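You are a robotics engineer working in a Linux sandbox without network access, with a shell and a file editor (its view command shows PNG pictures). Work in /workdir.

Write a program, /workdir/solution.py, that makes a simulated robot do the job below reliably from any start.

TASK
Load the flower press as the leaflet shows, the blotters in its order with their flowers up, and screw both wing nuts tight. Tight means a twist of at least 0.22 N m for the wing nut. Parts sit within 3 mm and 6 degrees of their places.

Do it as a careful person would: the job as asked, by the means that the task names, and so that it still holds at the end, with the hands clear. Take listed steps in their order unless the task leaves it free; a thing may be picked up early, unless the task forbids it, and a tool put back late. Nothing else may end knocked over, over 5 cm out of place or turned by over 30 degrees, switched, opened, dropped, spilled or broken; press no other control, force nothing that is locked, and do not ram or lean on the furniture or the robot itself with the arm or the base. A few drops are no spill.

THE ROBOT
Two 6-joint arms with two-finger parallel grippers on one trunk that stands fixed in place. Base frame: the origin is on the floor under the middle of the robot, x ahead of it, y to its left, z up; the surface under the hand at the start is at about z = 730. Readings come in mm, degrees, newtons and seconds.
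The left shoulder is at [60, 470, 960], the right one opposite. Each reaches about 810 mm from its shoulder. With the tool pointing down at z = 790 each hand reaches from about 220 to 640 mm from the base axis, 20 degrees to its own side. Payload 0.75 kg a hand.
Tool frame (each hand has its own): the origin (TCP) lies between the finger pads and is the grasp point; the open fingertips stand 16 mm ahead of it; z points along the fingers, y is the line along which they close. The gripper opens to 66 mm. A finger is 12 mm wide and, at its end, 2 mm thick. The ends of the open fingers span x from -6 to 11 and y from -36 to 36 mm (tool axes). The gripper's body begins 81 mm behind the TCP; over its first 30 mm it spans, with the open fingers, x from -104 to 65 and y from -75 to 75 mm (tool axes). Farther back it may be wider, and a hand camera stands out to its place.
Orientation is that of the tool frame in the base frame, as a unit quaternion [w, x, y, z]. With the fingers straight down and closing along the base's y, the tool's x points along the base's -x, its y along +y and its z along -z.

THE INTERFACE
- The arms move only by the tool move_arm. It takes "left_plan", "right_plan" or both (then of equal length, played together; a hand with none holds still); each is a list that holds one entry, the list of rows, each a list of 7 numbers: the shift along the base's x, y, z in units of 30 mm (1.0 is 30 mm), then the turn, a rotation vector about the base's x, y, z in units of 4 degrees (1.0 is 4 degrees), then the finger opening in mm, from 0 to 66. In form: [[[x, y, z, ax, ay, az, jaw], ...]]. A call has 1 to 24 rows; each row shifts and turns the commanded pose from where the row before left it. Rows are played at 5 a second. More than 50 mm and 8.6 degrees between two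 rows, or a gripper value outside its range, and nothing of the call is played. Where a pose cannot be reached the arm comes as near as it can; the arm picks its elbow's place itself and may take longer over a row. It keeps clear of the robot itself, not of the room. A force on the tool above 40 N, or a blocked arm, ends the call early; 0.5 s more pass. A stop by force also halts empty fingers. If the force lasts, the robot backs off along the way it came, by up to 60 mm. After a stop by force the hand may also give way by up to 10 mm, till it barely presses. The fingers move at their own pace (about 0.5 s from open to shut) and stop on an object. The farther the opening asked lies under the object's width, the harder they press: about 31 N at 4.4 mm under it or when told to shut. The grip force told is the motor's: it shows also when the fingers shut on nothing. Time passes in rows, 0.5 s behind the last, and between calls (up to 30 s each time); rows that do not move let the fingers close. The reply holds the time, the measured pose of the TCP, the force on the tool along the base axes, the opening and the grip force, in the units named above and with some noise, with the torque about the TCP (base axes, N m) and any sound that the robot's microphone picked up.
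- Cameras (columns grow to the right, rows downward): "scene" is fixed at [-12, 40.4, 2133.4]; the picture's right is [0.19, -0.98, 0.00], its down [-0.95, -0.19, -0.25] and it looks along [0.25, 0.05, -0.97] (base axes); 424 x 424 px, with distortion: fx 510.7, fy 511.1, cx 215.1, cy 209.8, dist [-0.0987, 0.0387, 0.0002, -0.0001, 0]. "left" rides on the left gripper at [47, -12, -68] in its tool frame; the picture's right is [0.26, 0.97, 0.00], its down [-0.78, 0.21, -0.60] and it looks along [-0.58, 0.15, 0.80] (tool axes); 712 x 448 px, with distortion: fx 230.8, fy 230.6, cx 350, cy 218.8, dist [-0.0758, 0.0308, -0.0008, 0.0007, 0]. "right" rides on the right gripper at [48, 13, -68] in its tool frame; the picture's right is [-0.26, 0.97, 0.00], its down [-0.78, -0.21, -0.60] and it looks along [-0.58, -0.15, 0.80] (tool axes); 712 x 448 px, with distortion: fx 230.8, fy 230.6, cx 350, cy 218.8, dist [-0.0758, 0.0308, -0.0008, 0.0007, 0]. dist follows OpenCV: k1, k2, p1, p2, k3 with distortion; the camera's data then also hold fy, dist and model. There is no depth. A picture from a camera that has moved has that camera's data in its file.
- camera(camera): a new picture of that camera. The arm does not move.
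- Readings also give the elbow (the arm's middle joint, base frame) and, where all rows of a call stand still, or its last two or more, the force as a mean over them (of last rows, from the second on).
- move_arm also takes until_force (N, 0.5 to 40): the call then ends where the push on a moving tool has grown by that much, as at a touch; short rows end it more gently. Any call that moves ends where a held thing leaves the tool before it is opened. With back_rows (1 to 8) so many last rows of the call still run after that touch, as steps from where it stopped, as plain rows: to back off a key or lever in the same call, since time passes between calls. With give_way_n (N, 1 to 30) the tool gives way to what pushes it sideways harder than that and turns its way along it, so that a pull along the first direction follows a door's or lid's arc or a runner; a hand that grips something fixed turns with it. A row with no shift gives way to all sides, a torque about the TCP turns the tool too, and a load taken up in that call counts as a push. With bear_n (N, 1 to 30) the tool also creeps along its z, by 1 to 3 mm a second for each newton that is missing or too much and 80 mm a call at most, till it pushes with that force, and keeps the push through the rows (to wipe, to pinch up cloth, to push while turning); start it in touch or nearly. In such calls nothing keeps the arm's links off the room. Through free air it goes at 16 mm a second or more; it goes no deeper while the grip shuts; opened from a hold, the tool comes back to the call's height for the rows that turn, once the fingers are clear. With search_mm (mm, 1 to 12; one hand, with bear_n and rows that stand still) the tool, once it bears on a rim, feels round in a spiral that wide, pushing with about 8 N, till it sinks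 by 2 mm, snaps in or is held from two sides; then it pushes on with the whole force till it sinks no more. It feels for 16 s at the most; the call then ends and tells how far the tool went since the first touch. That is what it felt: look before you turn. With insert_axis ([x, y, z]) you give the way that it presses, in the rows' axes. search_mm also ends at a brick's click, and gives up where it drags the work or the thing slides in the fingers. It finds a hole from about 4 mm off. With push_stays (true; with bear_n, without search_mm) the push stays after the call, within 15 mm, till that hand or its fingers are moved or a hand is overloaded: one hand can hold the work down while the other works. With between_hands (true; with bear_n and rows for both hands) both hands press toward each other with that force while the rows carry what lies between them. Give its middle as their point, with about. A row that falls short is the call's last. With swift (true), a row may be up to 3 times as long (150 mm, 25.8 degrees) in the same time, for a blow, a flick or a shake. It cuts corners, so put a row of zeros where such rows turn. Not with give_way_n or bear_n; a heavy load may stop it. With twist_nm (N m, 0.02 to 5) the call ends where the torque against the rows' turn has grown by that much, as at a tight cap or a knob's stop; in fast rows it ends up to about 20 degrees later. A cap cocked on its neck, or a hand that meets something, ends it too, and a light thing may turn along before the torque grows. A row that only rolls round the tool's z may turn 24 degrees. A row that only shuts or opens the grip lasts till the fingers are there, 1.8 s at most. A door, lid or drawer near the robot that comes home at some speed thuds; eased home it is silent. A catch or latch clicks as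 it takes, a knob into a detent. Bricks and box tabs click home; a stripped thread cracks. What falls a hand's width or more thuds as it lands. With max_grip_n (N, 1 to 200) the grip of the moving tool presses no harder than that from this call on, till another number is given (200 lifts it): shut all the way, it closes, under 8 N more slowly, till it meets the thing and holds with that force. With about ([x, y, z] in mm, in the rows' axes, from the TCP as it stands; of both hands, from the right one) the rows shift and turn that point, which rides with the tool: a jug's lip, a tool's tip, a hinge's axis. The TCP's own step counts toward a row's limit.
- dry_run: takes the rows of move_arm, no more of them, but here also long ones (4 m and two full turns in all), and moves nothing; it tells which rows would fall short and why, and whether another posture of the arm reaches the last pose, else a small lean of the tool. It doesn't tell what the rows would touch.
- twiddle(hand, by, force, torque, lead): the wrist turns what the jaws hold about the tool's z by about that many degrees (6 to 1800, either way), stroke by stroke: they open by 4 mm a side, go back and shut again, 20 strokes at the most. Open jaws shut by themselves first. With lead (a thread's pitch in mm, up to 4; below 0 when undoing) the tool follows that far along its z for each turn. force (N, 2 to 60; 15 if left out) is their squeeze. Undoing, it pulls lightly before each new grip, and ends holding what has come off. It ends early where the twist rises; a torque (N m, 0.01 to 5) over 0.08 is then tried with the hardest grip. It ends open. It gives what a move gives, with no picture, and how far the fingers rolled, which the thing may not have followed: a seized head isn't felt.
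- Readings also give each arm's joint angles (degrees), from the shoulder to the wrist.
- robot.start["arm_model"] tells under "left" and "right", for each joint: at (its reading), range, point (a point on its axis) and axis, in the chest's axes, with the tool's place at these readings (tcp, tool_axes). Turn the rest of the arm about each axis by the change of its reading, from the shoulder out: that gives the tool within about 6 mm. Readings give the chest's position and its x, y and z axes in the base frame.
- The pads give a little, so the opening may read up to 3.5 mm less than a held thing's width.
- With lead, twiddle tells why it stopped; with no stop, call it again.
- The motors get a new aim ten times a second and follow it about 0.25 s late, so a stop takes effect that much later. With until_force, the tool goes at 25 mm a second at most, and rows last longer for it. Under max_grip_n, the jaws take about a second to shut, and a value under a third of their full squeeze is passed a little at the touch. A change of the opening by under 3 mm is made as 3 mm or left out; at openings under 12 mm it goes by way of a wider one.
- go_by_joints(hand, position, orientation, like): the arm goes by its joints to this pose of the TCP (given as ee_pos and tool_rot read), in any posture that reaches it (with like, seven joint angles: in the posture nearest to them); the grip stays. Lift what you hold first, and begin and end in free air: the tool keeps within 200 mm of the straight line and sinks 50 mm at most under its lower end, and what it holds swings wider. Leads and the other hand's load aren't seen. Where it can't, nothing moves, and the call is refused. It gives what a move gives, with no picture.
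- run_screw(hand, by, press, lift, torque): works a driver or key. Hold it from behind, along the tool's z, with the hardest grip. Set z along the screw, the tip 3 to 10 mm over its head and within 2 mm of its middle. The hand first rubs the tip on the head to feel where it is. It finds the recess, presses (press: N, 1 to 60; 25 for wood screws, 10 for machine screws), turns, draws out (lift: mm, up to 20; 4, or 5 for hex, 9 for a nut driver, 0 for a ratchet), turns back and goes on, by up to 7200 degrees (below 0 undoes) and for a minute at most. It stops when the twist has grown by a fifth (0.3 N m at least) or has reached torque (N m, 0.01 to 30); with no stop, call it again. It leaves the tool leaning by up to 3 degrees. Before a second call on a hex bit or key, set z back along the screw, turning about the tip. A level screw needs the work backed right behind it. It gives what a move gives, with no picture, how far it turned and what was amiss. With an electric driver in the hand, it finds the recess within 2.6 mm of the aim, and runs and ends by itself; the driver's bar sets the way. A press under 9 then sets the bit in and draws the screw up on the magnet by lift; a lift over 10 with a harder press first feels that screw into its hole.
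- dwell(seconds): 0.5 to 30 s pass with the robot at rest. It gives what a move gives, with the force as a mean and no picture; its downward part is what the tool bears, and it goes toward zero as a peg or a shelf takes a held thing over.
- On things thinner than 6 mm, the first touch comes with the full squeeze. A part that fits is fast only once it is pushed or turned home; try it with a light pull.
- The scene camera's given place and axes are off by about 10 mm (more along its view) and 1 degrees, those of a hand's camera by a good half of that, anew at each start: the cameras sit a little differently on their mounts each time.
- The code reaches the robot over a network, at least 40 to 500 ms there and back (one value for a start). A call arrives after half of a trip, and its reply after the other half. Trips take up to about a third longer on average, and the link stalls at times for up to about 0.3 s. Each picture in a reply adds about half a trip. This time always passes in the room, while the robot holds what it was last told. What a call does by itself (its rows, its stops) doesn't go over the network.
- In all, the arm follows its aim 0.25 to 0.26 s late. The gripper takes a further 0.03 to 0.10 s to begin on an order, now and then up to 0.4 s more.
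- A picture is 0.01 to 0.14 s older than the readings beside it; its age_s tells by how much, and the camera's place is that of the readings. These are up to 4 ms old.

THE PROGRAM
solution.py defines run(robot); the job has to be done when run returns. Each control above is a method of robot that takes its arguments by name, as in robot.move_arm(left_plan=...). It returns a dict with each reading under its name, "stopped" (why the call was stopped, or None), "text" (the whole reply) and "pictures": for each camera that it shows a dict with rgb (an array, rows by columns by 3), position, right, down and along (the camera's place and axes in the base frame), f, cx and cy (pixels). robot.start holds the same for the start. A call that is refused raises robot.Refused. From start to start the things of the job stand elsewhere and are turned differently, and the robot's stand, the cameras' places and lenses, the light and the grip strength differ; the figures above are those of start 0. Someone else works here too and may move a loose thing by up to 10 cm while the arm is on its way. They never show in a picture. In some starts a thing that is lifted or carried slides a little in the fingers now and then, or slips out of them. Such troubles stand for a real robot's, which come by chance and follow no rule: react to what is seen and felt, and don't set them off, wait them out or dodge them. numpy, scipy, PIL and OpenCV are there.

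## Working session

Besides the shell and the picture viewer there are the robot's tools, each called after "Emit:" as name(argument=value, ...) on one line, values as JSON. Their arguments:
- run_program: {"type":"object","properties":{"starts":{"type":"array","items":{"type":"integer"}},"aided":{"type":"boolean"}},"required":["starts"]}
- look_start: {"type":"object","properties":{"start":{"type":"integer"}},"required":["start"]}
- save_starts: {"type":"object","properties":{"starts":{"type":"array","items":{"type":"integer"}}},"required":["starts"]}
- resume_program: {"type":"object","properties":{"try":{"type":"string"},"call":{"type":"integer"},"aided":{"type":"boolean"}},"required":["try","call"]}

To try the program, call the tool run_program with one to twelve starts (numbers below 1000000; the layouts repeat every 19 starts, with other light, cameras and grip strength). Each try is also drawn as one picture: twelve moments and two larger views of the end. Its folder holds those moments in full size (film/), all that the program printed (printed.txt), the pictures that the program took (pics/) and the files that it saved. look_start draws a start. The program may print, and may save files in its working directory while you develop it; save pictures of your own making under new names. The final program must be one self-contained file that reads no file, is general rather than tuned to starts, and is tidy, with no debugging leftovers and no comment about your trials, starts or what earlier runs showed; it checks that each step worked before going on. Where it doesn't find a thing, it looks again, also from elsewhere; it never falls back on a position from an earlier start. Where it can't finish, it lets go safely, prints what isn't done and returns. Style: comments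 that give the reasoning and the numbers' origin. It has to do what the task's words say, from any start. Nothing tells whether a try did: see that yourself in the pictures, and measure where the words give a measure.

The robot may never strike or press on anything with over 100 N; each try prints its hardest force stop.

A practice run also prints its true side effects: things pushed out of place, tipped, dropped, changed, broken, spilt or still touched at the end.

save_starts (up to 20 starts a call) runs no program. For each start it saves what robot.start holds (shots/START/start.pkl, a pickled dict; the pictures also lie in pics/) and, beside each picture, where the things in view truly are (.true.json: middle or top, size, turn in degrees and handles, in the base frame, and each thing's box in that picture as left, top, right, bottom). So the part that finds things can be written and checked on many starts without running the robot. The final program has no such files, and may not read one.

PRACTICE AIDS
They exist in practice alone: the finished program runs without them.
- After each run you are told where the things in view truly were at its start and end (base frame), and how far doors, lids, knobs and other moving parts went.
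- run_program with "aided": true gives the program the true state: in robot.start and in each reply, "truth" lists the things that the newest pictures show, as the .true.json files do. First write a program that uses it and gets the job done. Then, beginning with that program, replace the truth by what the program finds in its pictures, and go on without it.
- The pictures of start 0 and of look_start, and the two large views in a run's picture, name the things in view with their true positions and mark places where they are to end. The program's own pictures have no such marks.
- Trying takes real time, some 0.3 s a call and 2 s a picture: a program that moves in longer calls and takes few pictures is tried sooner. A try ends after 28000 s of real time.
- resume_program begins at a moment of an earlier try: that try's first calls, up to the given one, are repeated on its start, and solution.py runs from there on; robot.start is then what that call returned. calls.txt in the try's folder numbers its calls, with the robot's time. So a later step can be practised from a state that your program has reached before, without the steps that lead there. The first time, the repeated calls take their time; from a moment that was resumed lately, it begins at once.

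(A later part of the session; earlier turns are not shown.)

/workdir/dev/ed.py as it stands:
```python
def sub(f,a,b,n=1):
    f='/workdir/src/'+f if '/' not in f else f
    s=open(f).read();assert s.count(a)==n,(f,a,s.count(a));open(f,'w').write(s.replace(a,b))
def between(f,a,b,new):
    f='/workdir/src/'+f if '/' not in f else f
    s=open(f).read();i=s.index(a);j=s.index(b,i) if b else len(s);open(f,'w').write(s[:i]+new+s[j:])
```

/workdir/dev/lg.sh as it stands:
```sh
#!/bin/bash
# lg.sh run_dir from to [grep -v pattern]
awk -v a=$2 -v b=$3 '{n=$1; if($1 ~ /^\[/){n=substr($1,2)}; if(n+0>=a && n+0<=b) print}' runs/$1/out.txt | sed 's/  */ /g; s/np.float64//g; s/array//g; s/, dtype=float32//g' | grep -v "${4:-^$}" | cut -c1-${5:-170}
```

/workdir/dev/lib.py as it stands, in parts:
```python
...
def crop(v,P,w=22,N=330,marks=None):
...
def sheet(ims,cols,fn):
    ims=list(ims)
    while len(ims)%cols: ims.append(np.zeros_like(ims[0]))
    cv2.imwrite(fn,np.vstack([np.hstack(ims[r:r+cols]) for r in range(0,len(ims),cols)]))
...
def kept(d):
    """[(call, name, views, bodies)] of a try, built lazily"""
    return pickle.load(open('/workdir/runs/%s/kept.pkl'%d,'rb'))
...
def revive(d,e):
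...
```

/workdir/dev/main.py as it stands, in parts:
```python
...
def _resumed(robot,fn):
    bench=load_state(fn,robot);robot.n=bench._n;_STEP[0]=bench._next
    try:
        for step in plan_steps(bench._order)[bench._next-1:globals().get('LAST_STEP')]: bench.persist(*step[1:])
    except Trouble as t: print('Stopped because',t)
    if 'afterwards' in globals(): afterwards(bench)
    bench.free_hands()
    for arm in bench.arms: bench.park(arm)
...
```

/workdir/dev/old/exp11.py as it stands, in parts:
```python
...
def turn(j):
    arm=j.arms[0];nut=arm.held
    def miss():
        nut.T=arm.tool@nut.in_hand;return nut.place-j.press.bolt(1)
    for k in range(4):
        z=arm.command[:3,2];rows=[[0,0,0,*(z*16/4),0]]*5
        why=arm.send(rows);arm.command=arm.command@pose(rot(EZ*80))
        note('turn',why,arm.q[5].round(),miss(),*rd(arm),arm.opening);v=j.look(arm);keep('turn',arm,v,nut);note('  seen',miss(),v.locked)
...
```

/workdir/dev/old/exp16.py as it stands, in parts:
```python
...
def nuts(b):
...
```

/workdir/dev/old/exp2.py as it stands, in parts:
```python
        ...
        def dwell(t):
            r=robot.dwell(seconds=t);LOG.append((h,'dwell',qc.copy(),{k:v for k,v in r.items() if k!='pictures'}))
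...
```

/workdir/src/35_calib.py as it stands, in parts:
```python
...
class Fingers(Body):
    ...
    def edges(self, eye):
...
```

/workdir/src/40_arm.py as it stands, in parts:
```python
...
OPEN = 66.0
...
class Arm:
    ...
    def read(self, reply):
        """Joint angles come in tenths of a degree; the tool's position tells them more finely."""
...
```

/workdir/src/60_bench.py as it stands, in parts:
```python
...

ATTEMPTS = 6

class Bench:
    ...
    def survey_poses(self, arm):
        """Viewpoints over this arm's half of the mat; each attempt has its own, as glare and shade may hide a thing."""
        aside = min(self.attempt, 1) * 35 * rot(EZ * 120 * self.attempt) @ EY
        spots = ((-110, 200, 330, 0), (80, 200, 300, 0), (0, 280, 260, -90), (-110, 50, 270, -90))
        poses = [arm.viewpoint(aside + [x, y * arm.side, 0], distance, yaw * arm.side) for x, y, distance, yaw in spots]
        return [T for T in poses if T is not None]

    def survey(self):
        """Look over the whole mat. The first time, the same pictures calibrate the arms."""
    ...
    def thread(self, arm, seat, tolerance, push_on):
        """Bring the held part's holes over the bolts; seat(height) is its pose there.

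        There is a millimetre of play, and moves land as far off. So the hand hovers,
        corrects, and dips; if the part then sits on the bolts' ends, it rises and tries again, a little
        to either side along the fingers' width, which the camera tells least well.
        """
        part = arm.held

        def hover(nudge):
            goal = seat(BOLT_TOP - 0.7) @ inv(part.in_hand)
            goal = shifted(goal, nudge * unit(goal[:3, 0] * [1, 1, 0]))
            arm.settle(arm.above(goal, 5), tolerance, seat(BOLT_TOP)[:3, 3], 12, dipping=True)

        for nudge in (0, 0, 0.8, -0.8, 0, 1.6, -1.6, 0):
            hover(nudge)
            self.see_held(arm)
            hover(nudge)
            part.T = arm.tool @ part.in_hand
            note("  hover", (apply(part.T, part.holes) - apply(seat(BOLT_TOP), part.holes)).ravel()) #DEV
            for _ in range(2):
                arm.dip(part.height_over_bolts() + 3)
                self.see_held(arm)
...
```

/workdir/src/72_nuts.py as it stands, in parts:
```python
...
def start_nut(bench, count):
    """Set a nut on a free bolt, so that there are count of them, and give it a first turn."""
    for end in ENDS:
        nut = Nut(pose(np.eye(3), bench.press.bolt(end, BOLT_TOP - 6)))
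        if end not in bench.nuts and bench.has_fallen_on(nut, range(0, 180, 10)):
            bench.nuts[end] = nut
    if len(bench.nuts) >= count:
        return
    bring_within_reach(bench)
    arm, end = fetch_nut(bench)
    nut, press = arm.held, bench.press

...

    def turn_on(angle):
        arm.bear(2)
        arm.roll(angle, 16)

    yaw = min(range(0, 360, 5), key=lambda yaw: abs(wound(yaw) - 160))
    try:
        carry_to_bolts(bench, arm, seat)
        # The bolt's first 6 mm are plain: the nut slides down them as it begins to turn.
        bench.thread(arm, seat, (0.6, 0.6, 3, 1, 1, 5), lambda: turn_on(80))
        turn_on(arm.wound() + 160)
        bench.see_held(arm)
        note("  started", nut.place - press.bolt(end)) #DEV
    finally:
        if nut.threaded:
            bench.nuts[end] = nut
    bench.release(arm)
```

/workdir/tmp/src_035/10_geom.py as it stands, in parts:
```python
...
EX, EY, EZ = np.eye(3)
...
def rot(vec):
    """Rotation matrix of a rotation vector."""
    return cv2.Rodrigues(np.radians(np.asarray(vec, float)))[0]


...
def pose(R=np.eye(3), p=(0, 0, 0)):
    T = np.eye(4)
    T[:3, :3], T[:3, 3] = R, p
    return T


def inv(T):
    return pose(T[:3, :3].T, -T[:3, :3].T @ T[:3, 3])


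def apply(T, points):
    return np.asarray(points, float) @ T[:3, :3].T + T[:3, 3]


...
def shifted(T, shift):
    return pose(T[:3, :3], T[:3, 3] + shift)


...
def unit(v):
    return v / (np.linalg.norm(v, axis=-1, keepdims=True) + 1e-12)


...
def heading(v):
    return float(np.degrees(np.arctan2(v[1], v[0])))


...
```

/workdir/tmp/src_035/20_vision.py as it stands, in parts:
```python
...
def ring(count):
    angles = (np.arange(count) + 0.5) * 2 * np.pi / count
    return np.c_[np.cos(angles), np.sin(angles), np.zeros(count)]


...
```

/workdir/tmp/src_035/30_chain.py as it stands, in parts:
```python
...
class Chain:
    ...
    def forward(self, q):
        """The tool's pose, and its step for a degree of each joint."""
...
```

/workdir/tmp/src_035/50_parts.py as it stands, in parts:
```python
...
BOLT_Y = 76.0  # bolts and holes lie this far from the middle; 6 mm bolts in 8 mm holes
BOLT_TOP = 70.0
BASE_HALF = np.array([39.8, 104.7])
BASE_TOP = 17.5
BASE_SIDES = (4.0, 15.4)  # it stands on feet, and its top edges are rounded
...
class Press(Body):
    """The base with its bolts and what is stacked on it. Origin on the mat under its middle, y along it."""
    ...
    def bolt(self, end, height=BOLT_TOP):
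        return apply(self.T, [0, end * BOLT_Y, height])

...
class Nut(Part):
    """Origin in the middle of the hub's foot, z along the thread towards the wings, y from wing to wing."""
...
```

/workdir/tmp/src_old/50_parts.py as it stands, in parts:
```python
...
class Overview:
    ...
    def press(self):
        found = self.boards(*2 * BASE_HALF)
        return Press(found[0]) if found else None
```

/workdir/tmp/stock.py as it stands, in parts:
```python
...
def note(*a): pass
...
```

View /workdir/tmp/a.png

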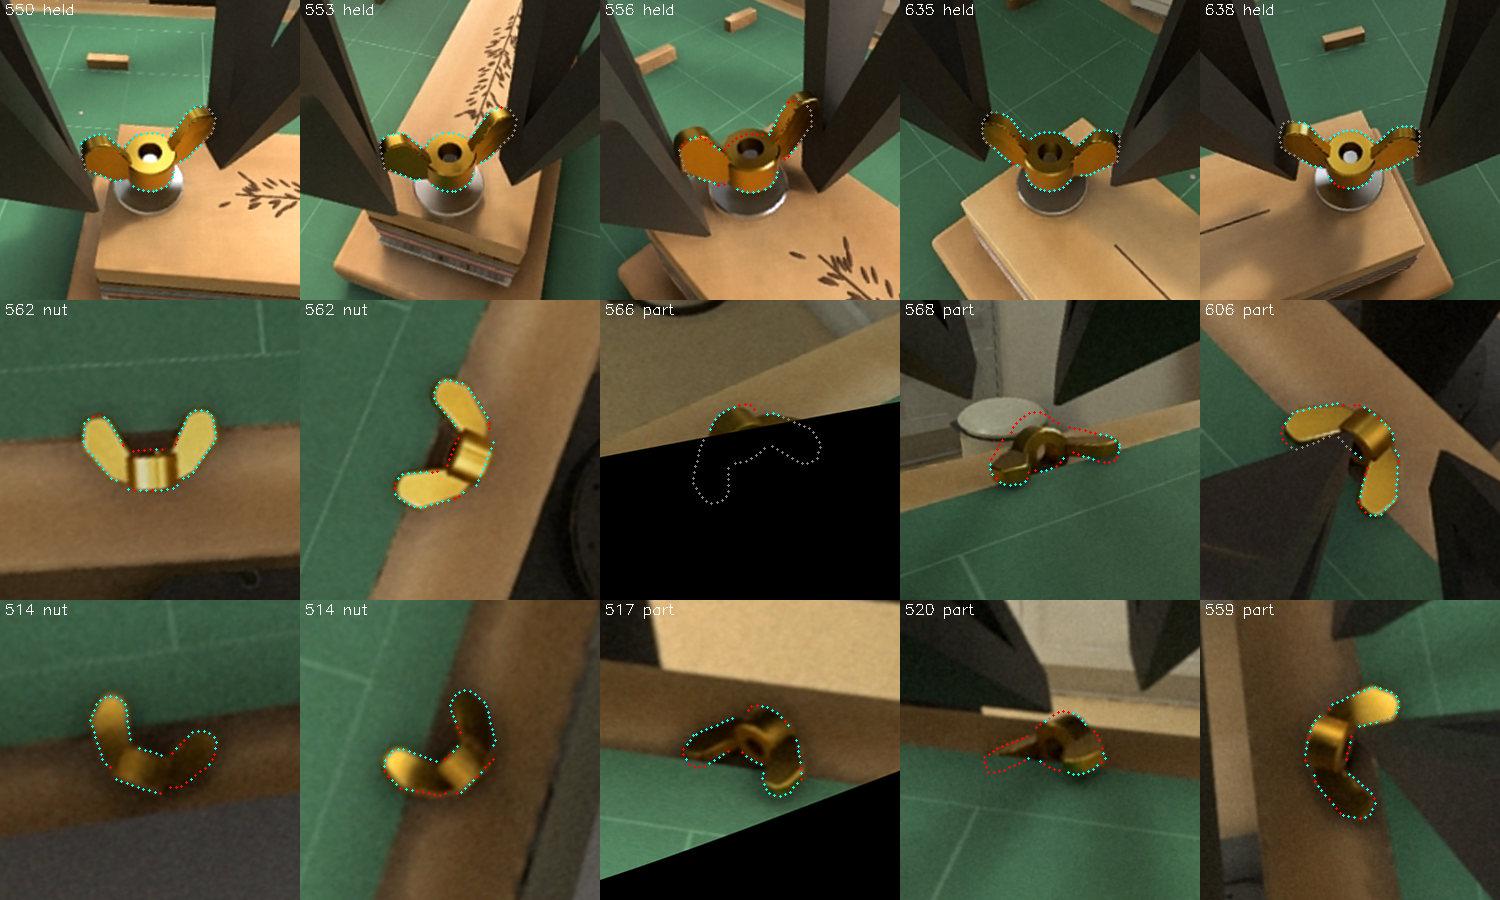

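```bash
cd /workdir; python3 - <<'EOF'
exec(open('/workdir/dev/ed.py').read())
sub('72_nuts.py','''        # The bolt's first 6 mm are plain: the nut slides down them as it begins to turn.
''','''        # The nut slides down the bolt's plain end as it begins to turn.
''')
sub('72_nuts.py','''        if nut.threaded:
            bench.nuts[end] = nut
''','''        if nut.threaded:  # the thread tells its height best: the fingers may have slid down the wings
            bench.nuts[end] = Nut(pose(rot(EZ * heading(nut.T[:3, 0])), press.bolt(end, THREAD_TOP)))
''')
sub('72_nuts.py','bench.press.bolt(end, BOLT_TOP - 6)','bench.press.bolt(end, THREAD_TOP)')
sub('50_parts.py','BOLT_TOP = 70.0\n','BOLT_TOP = 70.0\nTHREAD_TOP = 64.0  # above it the bolts are plain\n')
sub('60_bench.py','ATTEMPTS = 6','ATTEMPTS = 8')
sub('60_bench.py','rot(EZ * 120 * self.attempt)','rot(EZ * 137 * self.attempt)')
sub('/workdir/dev/main.py','''    try:
        for step in plan_steps''','''    try:
        if 'before' in globals(): before(bench)
        for step in plan_steps''')
EOF
cat > tmp/r.py <<'EOF'
RESUME='/workdir/runs/035_start124/s12.pkl'
LAST_STEP=13
def before(bench):
    for a in bench.arms:
        a.read(bench.robot.start) if 'left_opening' in bench.robot.start else a.read(bench.robot.dwell(seconds=0.5))
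        a.adrift=True;a.command=a.chain.forward(a.q)[0];a.jaw=OPEN
    bench.survey()
EOF
./build.sh dev/main.py tmp/r.py; sed -n '458,461p;490,493p' runs/035_start124/calls.txt | cut -c1-150
```

```text
2476 solution.py
458 601.6 s move_arm
459 603.8 s move_arm
460 605.0 s move_arm
461 606.5 s move_arm
490 654.0 s move_arm
491 655.2 s move_arm
492 655.3 s camera
493 664.4 s move_arm
```

Emit:
resume_program(try="035_start124", call=491)

```text
start 124: the program ran to its end; ended at 1137 s after 320 calls; force stops 0; side effects: none; picture: runs/036_start124/film.png
truly, at the start (base frame, mm): corrugated card middle [256.0, 310.0, 751.0], turned -90.0 degrees; white blotter middle [339.0, -250.0, 751.0], turned -90.0 degrees; corrugated card middle [422.0, 310.0, 751.0], turned -90.0 degrees; pink blotter middle [505.0, -250.0, 751.0], turned -90.0 degrees; corrugated card middle [256.0, -250.0, 751.0], turned -90.0 degrees; blue blotter middle [339.0, 310.0, 751.0], turned -90.0 degrees; corrugated card middle [505.0, 310.0, 751.0], turned -90.0 degrees; press top board middle [422.0, -250.0, 755.0], turned -90.0 degrees; washer middle [275.0, 145.0, 748.0], turned -90.0 degrees; washer middle [275.0, -85.0, 748.0], turned -90.0 degrees; wing nut middle [213.0, 96.0, 746.0], turned 148.0 degrees; wing nut middle [200.0, 159.0, 740.0], turned 60.0 degrees; press base middle [400.0, 30.0, 774.0], turned -90.0 degrees; green craft board middle [380.0, 30.0, 739.0], turned -90.0 degrees; flower press leaflet middle [702.0, -80.0, 863.0], turned -86.0 degrees
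truly, at the end (base frame, mm): corrugated card middle [397.0, 29.0, 781.0], turned -90.0 degrees; white blotter middle [397.0, 28.0, 763.0], turned -90.0 degrees; corrugated card middle [397.0, 29.0, 759.0], turned -90.0 degrees; pink blotter middle [397.0, 29.0, 770.0], turned -90.0 degrees; corrugated card middle [397.0, 29.0, 773.0], turned -90.0 degrees; blue blotter middle [397.0, 28.0, 777.0], turned -90.0 degrees; corrugated card middle [397.0, 30.0, 766.0], turned -90.0 degrees; press top board middle [397.0, 28.0, 789.0], turned -90.0 degrees; washer middle [398.0, 106.0, 796.0], turned -42.0 degrees; washer middle [398.0, -47.0, 796.0], turned -125.0 degrees; wing nut middle [398.0, 105.0, 813.0], turned -112.0 degrees; wing nut middle [398.0, -47.0, 813.0], turned -21.0 degrees; teal painting shirt middle [472.0, -729.0, 762.0], its own corners (two of the hem, then the upper outer ends) [[551.0, -725.0, 731.0], [479.0, -733.0, 731.0], [423.0, -631.0, 731.0], [527.0, -806.0, 731.0]], the middle of its top edge [388.0, -707.0, 735.0], 20% lying open
623 TROUBLE the wing nut doesn't go over the bolts / 764 END t=1136 cpu=64
```

```bash
cd /workdir; dev/lg.sh 036_start124 440 770 'stock\|brass' 130 | grep -v ' held \[.* 1 [0-9]* True' | head -120; cat > tmp/k1.py <<'EOF'
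exec(open('/workdir/dev/lib.py').read())
print([(e[0],e[1]) for e in kept('036_start124')])
EOF
python3 tmp/k1.py
```

```text
473 ===== 12 start_nut (1,) t=700
477 nut? [-181. 73. -2.] (([-181.83, 72.97, -8.93]), ([-0.01, 0. , 1. ]), '0.87')
477 move nut stand left 35 3.6 lean 19
481 part [-181.87 73.15 -8.94] [-0.01 0. ] 47 57 True
483 part [-181.25 73.33 -8.86] [0. 0.] 41 53 True
486 part [-181.23 73.15 -8.88] [0.01 0. ] 47 62 True
486 at grip [ 0.34 0.62 -1.24 0.16 -0.03 -0.26]
487 opening 3.0
489 held [-1.5 4.39 1.15 -9.23 -3.72 -5.59] 0.67 3 48 True
489 to 3 [ 35. 145. 0.] [0. 0. 1.] [ 45.75 30.96 108.73 -21.88 29.18 -118.55]
511 nut? [ 35. 145. 9.] (([ 34.64, 144.59, 0.02]), ([-0.01, 0.01, 1. ]), '0.85')
514 part [ 34.54 144.63 0.03] [-0.01 0.01] 48 60 True
516 part [ 34.59 144.69 0.2 ] [-0.01 0.01] 57 68 True
518 part [ 34.61 144.7 0.31] [-0.01 0.01] 59 69 True
518 at grip [0.77 0.35 0.2 0.01 0.05 0.14]
519 opening 34.6
524 press [19.19 -1.65] -0.4 31 31 True
536 hover [ 1.49 -1.19 5.63]
538 down [-0.38 0.98 -0.1 ]
540 press [19.67 -1.35] -0.3 25 25 True
546 hover [ 0.92 -1.24 5.31]
548 down [-0.92 0.76 -0.18]
550 press [19.7 -1.37] -0.3 24 24 True
563 hover [ 1.24 -1.32 4.47]
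565 down [-0.21 0.53 -0.09]
567 press [19.64 -1.18] -0.4 24 24 True
569 hover [ 0.63 -0.63 5.72]
571 down [-0.66 0.64 0.24]
573 press [19.67 -1.38] -0.3 24 24 True
579 hover [ 0.97 -0.98 4.13]
581 down [-0.76 0.79 -0.19]
583 press [19.6 -1.28] -0.4 24 24 True
587 hover [ 1.84 -2.12 4.76]
589 down [ 0.9 -1.13 -0.25]
591 press [19.66 -1.33] -0.4 24 24 True
610 hover [0.81 0.58 4.67]
612 down [-0.14 1.67 0.84]
614 press [19.71 -1.33] -0.3 24 24 True
619 hover [ 1.29 -0.99 4.02]
621 down [ 0.48 0.31 -0.53]
623 press [19.7 -1.28] -0.3 25 25 True
623 TROUBLE the wing nut doesn't go over the bolts
667 fallen on? wing nut [-4.07 -2.51 -0.06] 6 282
667 fallen on? wing nut [-5.19 -0.5 -0. ] 4 234
672 nut? [ 35. 148. 7.] (([ 34.61, 147.34, -0. ]), ([-0., 0., 1.]), '0.83')
675 part [ 34.6 147.44 -0.02] [-0.01 0.01] 51 60 True
677 part [ 34.72 147.43 0.14] [-0.01 0.01] 54 68 True
679 part [ 34.68 147.5 0.32] [-0.01 0.01] 58 69 True
679 at grip [-0.8 -0.38 -1.07 -0.18 0.35 0.03]
680 opening 34.6
685 press [19.28 -1.74] -0.3 33 33 True
689 hover [ 0.69 -1.07 4.32]
691 down [-0.49 0.36 -2.62]
694 pushed [-0.63 0.5 -4.89]
697 started [-1.62 2.12 -5.99]
700 ===== 13 start_nut (2,) t=1016
704 nut? [-182. 131. -2.] (([-179.47, 128.97, -8.94]), ([-0., 0., 1.]), '0.84')
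704 move nut stand left 31 35.2 lean 36
707 part [-179.31 128.59 -8.98] [0. 0.] 37 47 True
709 part [-179.6 128.84 -8.93] [0. 0.] 45 65 True
712 part [-178.98 128.47 -8.52] [0. 0.] 49 66 True
712 at grip [-0.71 -0.31 0.09 0.19 0.1 0.07]
713 opening 34.6
715 to 3 [ -35. -170. 0.] [0. 0. 1.] [65.18 58.64 58.72 -1.38 27.28 -3.15]
730 nut? [ -35. -170. 9.] (([ -34.31, -170.77, 0.05]), ([0.02, 0. , 1. ]), '0.77')
733 part [ -34.31 -170.74 0.04] [0.02 0. ] 49 57 True
735 part [ -34.15 -170.86 0.06] [0.01 0. ] 60 61 True
737 part [ -34.09 -170.89 0.13] [0.02 0. ] 61 62 True
737 at grip [ 0.36 -1.08 -0.05 -0.04 0.16 0.34]
738 opening 34.6
742 press [18.39 0.26] 0.6 69 69 True
749 hover [0.75 1.48 5.7 ]
751 down [-0.17 -0.4 -2.06]
754 pushed [-1.17 -0.33 -5.35]
757 started [-1.79 -1.35 -6.78]
764 END t=1136 cpu=64
[(473, 'survey'), (477, 'nut'), (481, 'part'), (483, 'part'), (486, 'part'), (489, 'held'), (493, 'held'), (503, 'down'), (511, 'nut'), (514, 'part'), (516, 'part'), (518, 'part'), (521, 'held'), (524, 'held'), (524, 'press'), (526, 'held'), (534, 'held'), (538, 'held'), (540, 'held'), (540, 'press'), (544, 'held'), (548, 'held'), (550, 'held'), (550, 'press'), (560, 'held'), (565, 'held'), (567, 'held'), (567, 'press'), (569, 'held'), (571, 'held'), (573, 'held'), (573, 'press'), (577, 'held'), (581, 'held'), (583, 'held'), (583, 'press'), (586, 'held'), (589, 'held'), (591, 'held'), (591, 'press'), (603, 'held'), (612, 'held'), (614, 'held'), (614, 'press'), (618, 'held'), (621, 'held'), (623, 'held'), (623, 'press'), (627, 'held'), (637, 'down'), (667, 'survey'), (672, 'nut'), (675, 'part'), (677, 'part'), (679, 'part'), (682, 'held'), (685, 'held'), (685, 'press'), (687, 'held'), (689, 'held'), (691, 'held'), (694, 'held'), (697, 'held'), (704, 'nut'), (707, 'part'),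 (709, 'part'), (712, 'part'), (715, 'held'), (718, 'held'), (722, 'down'), (730, 'nut'), (733, 'part'), (735, 'part'), (737, 'part'), (740, 'held'), (742, 'held'), (742, 'press'), (744, 'held'), (747, 'held'), (751, 'held'), (754, 'held'), (757, 'held')]
```

```bash
cd /workdir; dev/lg.sh 036_start124 518 700 'stock\|brass' 130 | grep 'held'; cat > tmp/k1.py <<'EOF'
exec(open('/workdir/dev/lib.py').read())
d='036_start124';ims=[];K=kept(d)
P=[e for e in K if e[1]=='press']
for e in K:
    if e[1]=='held' and e[0] in (521,526,534,538,565,589,612,621,687,691):
        vs,bs=revive(d,e);v=vs[0];b=bs[0]
        pr=Press([p for p in P if p[0]<=max(e[0],524)][-1][3][0][2])
        E=b.edges(apply(inv(b.T),v.eye));M=apply(b.T,np.vstack([q[1] for q in E]))
        bolt=np.vstack([pr.bolt(1,z)+3*ring(16) for z in (70,60)])
        im=crop(v,apply(b.T,[0,0,6]),26,400,np.vstack([M,bolt]));cv2.putText(im,str(e[0]),(4,14),0,.5,(255,255,255),1);ims.append(im)
sheet(ims,5,'/workdir/tmp/a.png')
EOF
python3 tmp/k1.py
```

```text
521 held [-0.12 0.21 -0.73 -0.68 0.14 0.24] 0.84 1 52 True
524 held [ 0.03 0.09 -0.07 -0.25 0.14 0.27] 0.97 1 52 True
526 held [-0.13 0.02 0.13 -0.06 -0.34 -0.06] 0.97 1 52 True
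534 held [-0.02 -0.07 0.02 0.13 -0.14 -0.01] 0.97 1 53 True
538 held [ 0.07 0. -0.08 0.01 0.07 0.08] 0.97 1 52 True
540 held [-0.12 0.02 0.11 -0.05 0.02 -0.14] 0.97 1 52 True
544 held [ 0.06 0.02 -0.09 -0.11 -0.15 0.08] 0.97 1 53 True
548 held [-0.02 -0.02 0.07 0.04 0.09 -0.14] 0.97 1 53 True
550 held [ 0.16 0. -0.23 -0.04 0.32 0.12] 0.97 1 52 True
560 held [-0.01 -0.03 -0.04 0.1 -0.3 0.05] 0.97 1 52 True
565 held [ 0. 0.04 0.01 -0.15 -0.02 -0.03] 0.97 1 53 True
567 held [-0.1 0.01 0.21 0.18 0.27 0.02] 0.97 1 52 True
569 held [-0.01 0.01 -0.05 -0.08 -0.23 -0.05] 0.97 1 52 True
571 held [ 0.1 0.05 -0.07 -0.13 0.09 0.16] 0.97 1 52 True
573 held [-0.02 -0.05 -0.01 0.05 0.19 -0.19] 0.97 1 52 True
577 held [-0.01 -0.04 0.07 0.1 -0.18 0.04] 0.97 1 52 True
581 held [-0.07 -0.01 0.1 0.06 0.1 -0.04] 0.97 1 52 True
583 held [-0.16 0.02 0.19 -0.01 -0.15 -0.09] 0.97 1 52 True
586 held [ 0.09 -0.03 -0.06 0.04 0.12 -0.01] 0.97 1 52 True
589 held [ 0.14 0.03 -0.19 -0.04 0.05 0.1 ] 0.97 1 52 True
591 held [-0.04 -0.01 0.05 0.04 0.1 0.19] 0.97 1 52 True
603 held [ 0.08 -0.01 -0.06 0.09 0.25 0.02] 0.97 1 52 True
612 held [ 0.01 0.02 -0.06 -0.13 -0.25 -0. ] 0.97 1 52 True
614 held [-0.06 -0. 0.04 0.04 -0.24 -0.06] 0.97 1 52 True
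618 held [-0.09 0. 0.19 0.06 0.27 -0.02] 0.97 1 52 True
621 held [ 0.01 -0.08 0.03 0.18 -0.08 0.01] 0.97 1 52 True
623 held [-0.04 0.15 0.02 -0.29 -0.01 0.07] 0.97 1 52 True
627 held [ 0.22 -0.11 -0.27 0.16 0.22 0.03] 0.97 1 52 True
682 held [-0.01 -0.27 -0.59 0.5 -0.58 -0.17] 0.83 1 51 True
685 held [-0.12 -0.02 0.15 0.4 0.21 0.12] 0.97 1 51 True
687 held [-0.18 0.03 0.36 0.26 0.35 0.13] 0.97 1 51 True
689 held [-0.01 0.02 0.08 0.03 0.14 0.11] 0.95 1 51 True
691 held [ 0.01 -0.05 0.01 0.14 0.16 0.04] 0.93 1 51 True
694 held [ 0.1 -0.08 -0.44 0.38 -0.96 0.06] 0.97 1 51 True
697 held [ 0.55 0.19 -0.45 -0.38 2.98 -0.26] 0.95 1 54 TrueTraceback (most recent call last):
  File "/workdir/tmp/k1.py", line 6, in <module>
    vs,bs=revive(d,e);v=vs[0];b=bs[0]
          ~~~~~~^^^^^
  File "<string>", line 91, in revive
  File "<string>", line 82, in picfile
KeyError: 521
```

View /workdir/tmp/a.png

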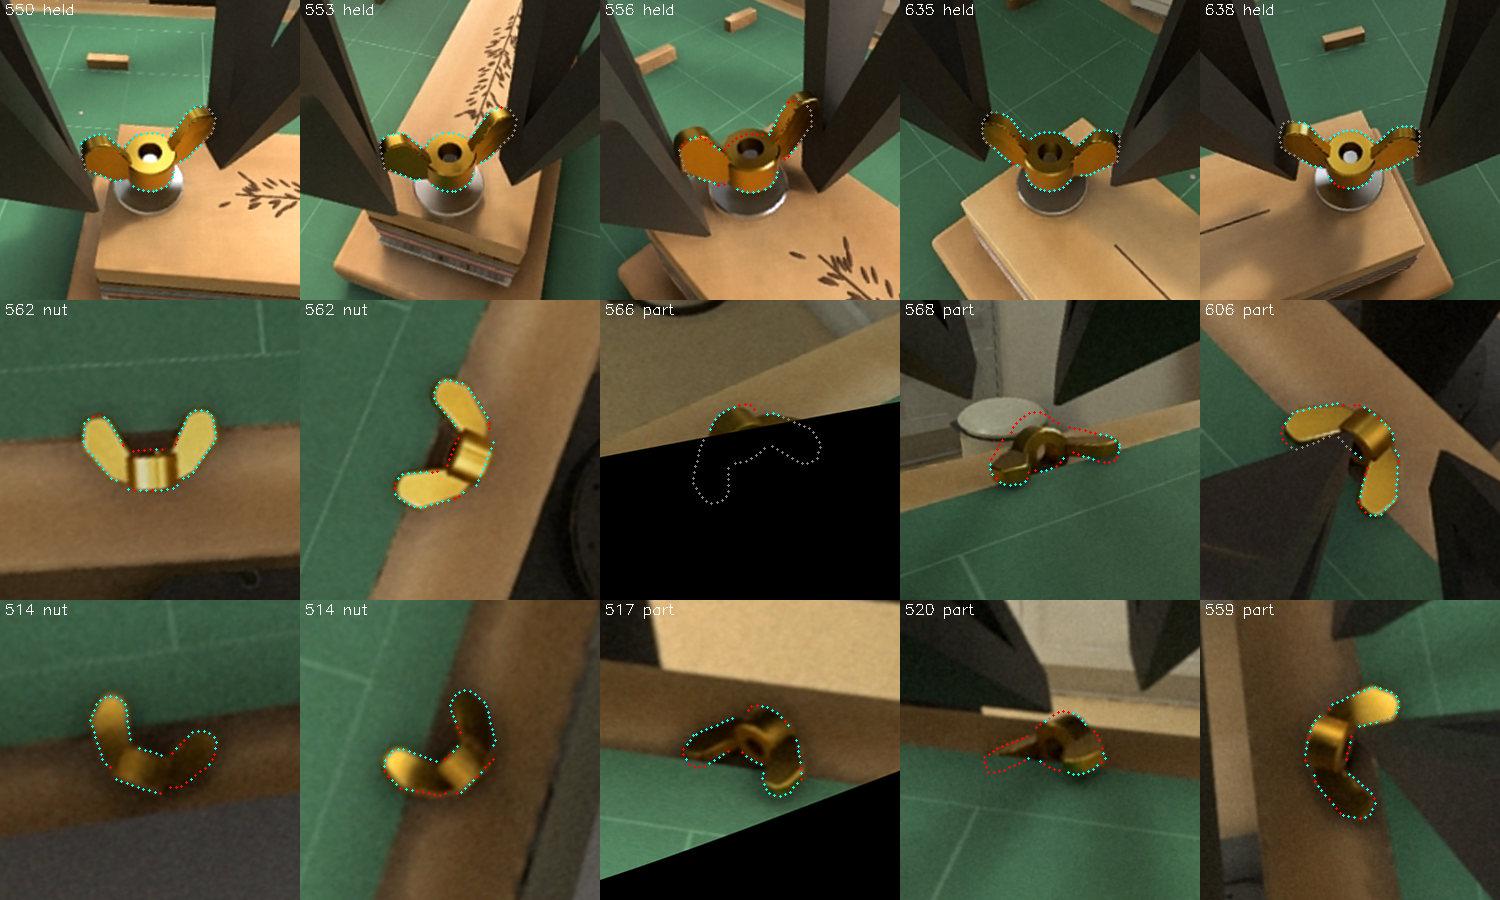

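```bash
cd /workdir; sed -i '1i 444 resumed' runs/036_start124/out.txt; python3 - <<'EOF'
exec(open('/workdir/dev/ed.py').read())
sub('/workdir/dev/main.py',"        if 'before' in globals(): before(bench)","        note('resumed')\n        if 'before' in globals(): before(bench)")
EOF
python3 tmp/k1.py
```

```text
(no output)
```

View /workdir/tmp/a.png

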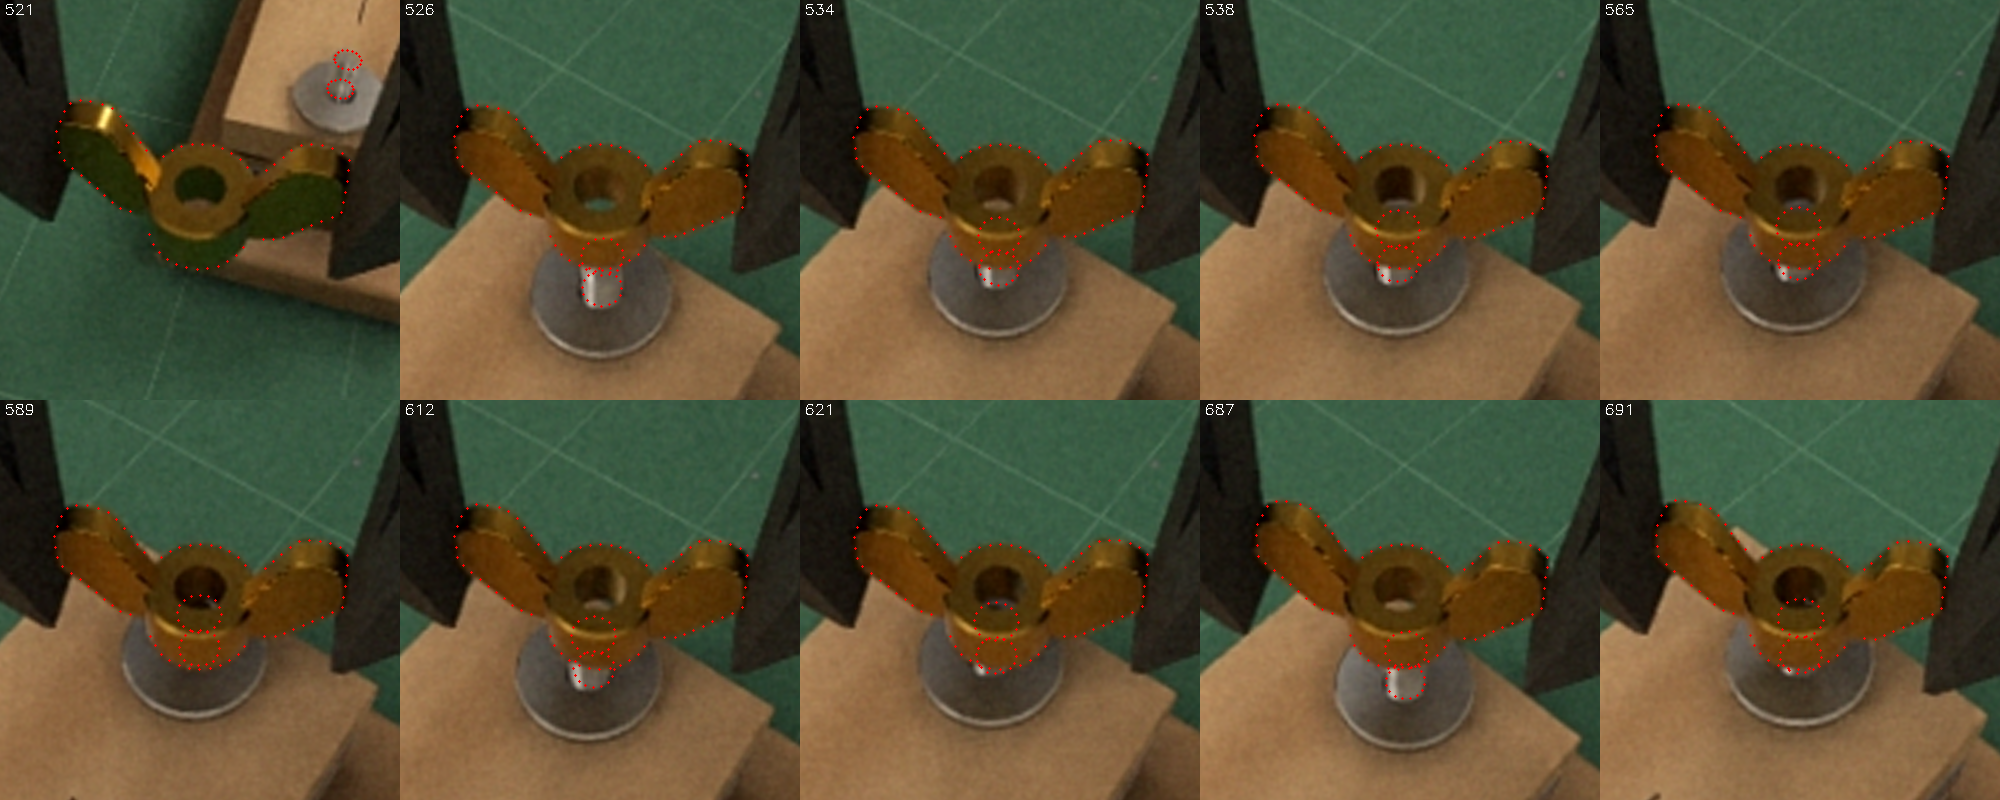

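```bash
cd /workdir; cat > tmp/dips.py <<'EOF'
import glob,re,collections,sys
S=collections.defaultdict(list)
for f in sorted(glob.glob('/workdir/runs/03*/out.txt')+glob.glob('/workdir/runs/04*/out.txt')):
    kind=None;n=0
    for l in open(f):
        if '=====' in l or 'TROUBLE' in l or ' END ' in l:
            if n: S[kind].append(n if 'go over' not in l else 99)
            n=0
            if '=====' in l: kind=l.split()[3]
        if ' hover ' in l: n+=1
for k,v in S.items(): print(k,sorted(collections.Counter(v).items()))
EOF
python3 tmp/dips.py
```

```text
load_sheet [(1, 175), (2, 4)]
load_washer [(1, 28), (2, 5), (3, 4)]
start_nut [(1, 30), (2, 3), (4, 1), (99, 1)]
```

```bash
cd /workdir; python3 - <<'EOF'
exec(open('/workdir/dev/ed.py').read())
sub('60_bench.py','''        corrects, and dips; if the part then sits on the bolts' ends, it rises and tries again, a little
        to either side along the fingers' width, which the camera tells least well.
''','''        corrects, and dips; if the part then sits on the bolts' ends, it rises and tries again, a little
        to one side, mostly along the fingers' width, which the camera tells least well.
''')
sub('60_bench.py','''            goal = shifted(goal, nudge * unit(goal[:3, 0] * [1, 1, 0]))
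''','''            goal = shifted(goal, rot(EZ * heading(goal[:3, 0]))[:, :2] @ nudge)
''')
sub('60_bench.py','for nudge in (0, 0, 0.8, -0.8, 0, 1.6, -1.6, 0):','for nudge in ((0, 0), (0, 0), (0.8, 0), (-0.8, 0), (0, 0.7), (0, -0.7), (1.6, 0), (-1.6, 0)):')
EOF
grep -h TROUBLE runs/02[6-9]*/out.txt runs/03[035]*/out.txt | cut -d' ' -f3- | cut -c1-70 | sort | uniq -c | sort -rn; for f in runs/0[23]*/out.txt; do echo -n "$f "; grep ' stock ' $f | sed 's/.*stock \[ *\([-0-9.]*\) *\([-0-9.]*\) *\].*/\1,\2/' | awk -F, 'NR==1{x=$1;y=$2} {d=sqrt(($1-x)^2+($2-y)^2); if(d>m)m=d} END{print m+0}'; done | awk '$2>12'; ./build.sh dev/main.py; cp -r src tmp/src_037
```

```text
     18 the wing nut isn't where it was
     10 the wing nut isn't on its bolt
      7 no wing nut is in sight
      6 the press isn't where it was
      6 the pink blotter isn't where it was
      6 the fingers missed the card
      5 the washer isn't where it was
      4 the fingers missed the wing nut
      2 the washer is out of reach
      2 the left arm was stopped: stopped in row 9 (left hand): the held thing
      2 the left arm was stopped: stopped in row 4 (left hand): the held thing
      2 the fingers missed the wing nut's hub
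      2 (mild) hub missed 0.0
      1 the wing nut sits askew in the fingers
      1 the wing nut isn't in the fingers as it was
      1 the washer isn't in the fingers as it was
      1 the right arm was stopped: out of reach
      1 the pink blotter isn't on top of the stack
      1 the left arm was stopped: stopped in row 8 (left hand): the held thing
      1 the fingers missed the washer
      1 the card isn't in the fingers as it was
      1 (mild) hub missed 3.0
      1 (mild) hub missed 2.9
runs/028_start44/out.txt 22.4367
runs/030_start45/out.txt 20.5585
runs/030_start68/out.txt 85.0777
runs/030_start72/out.txt 47.3831
runs/033_start100/out.txt 14.6959
runs/033_start106/out.txt 61.4715
2470 solution.py
```

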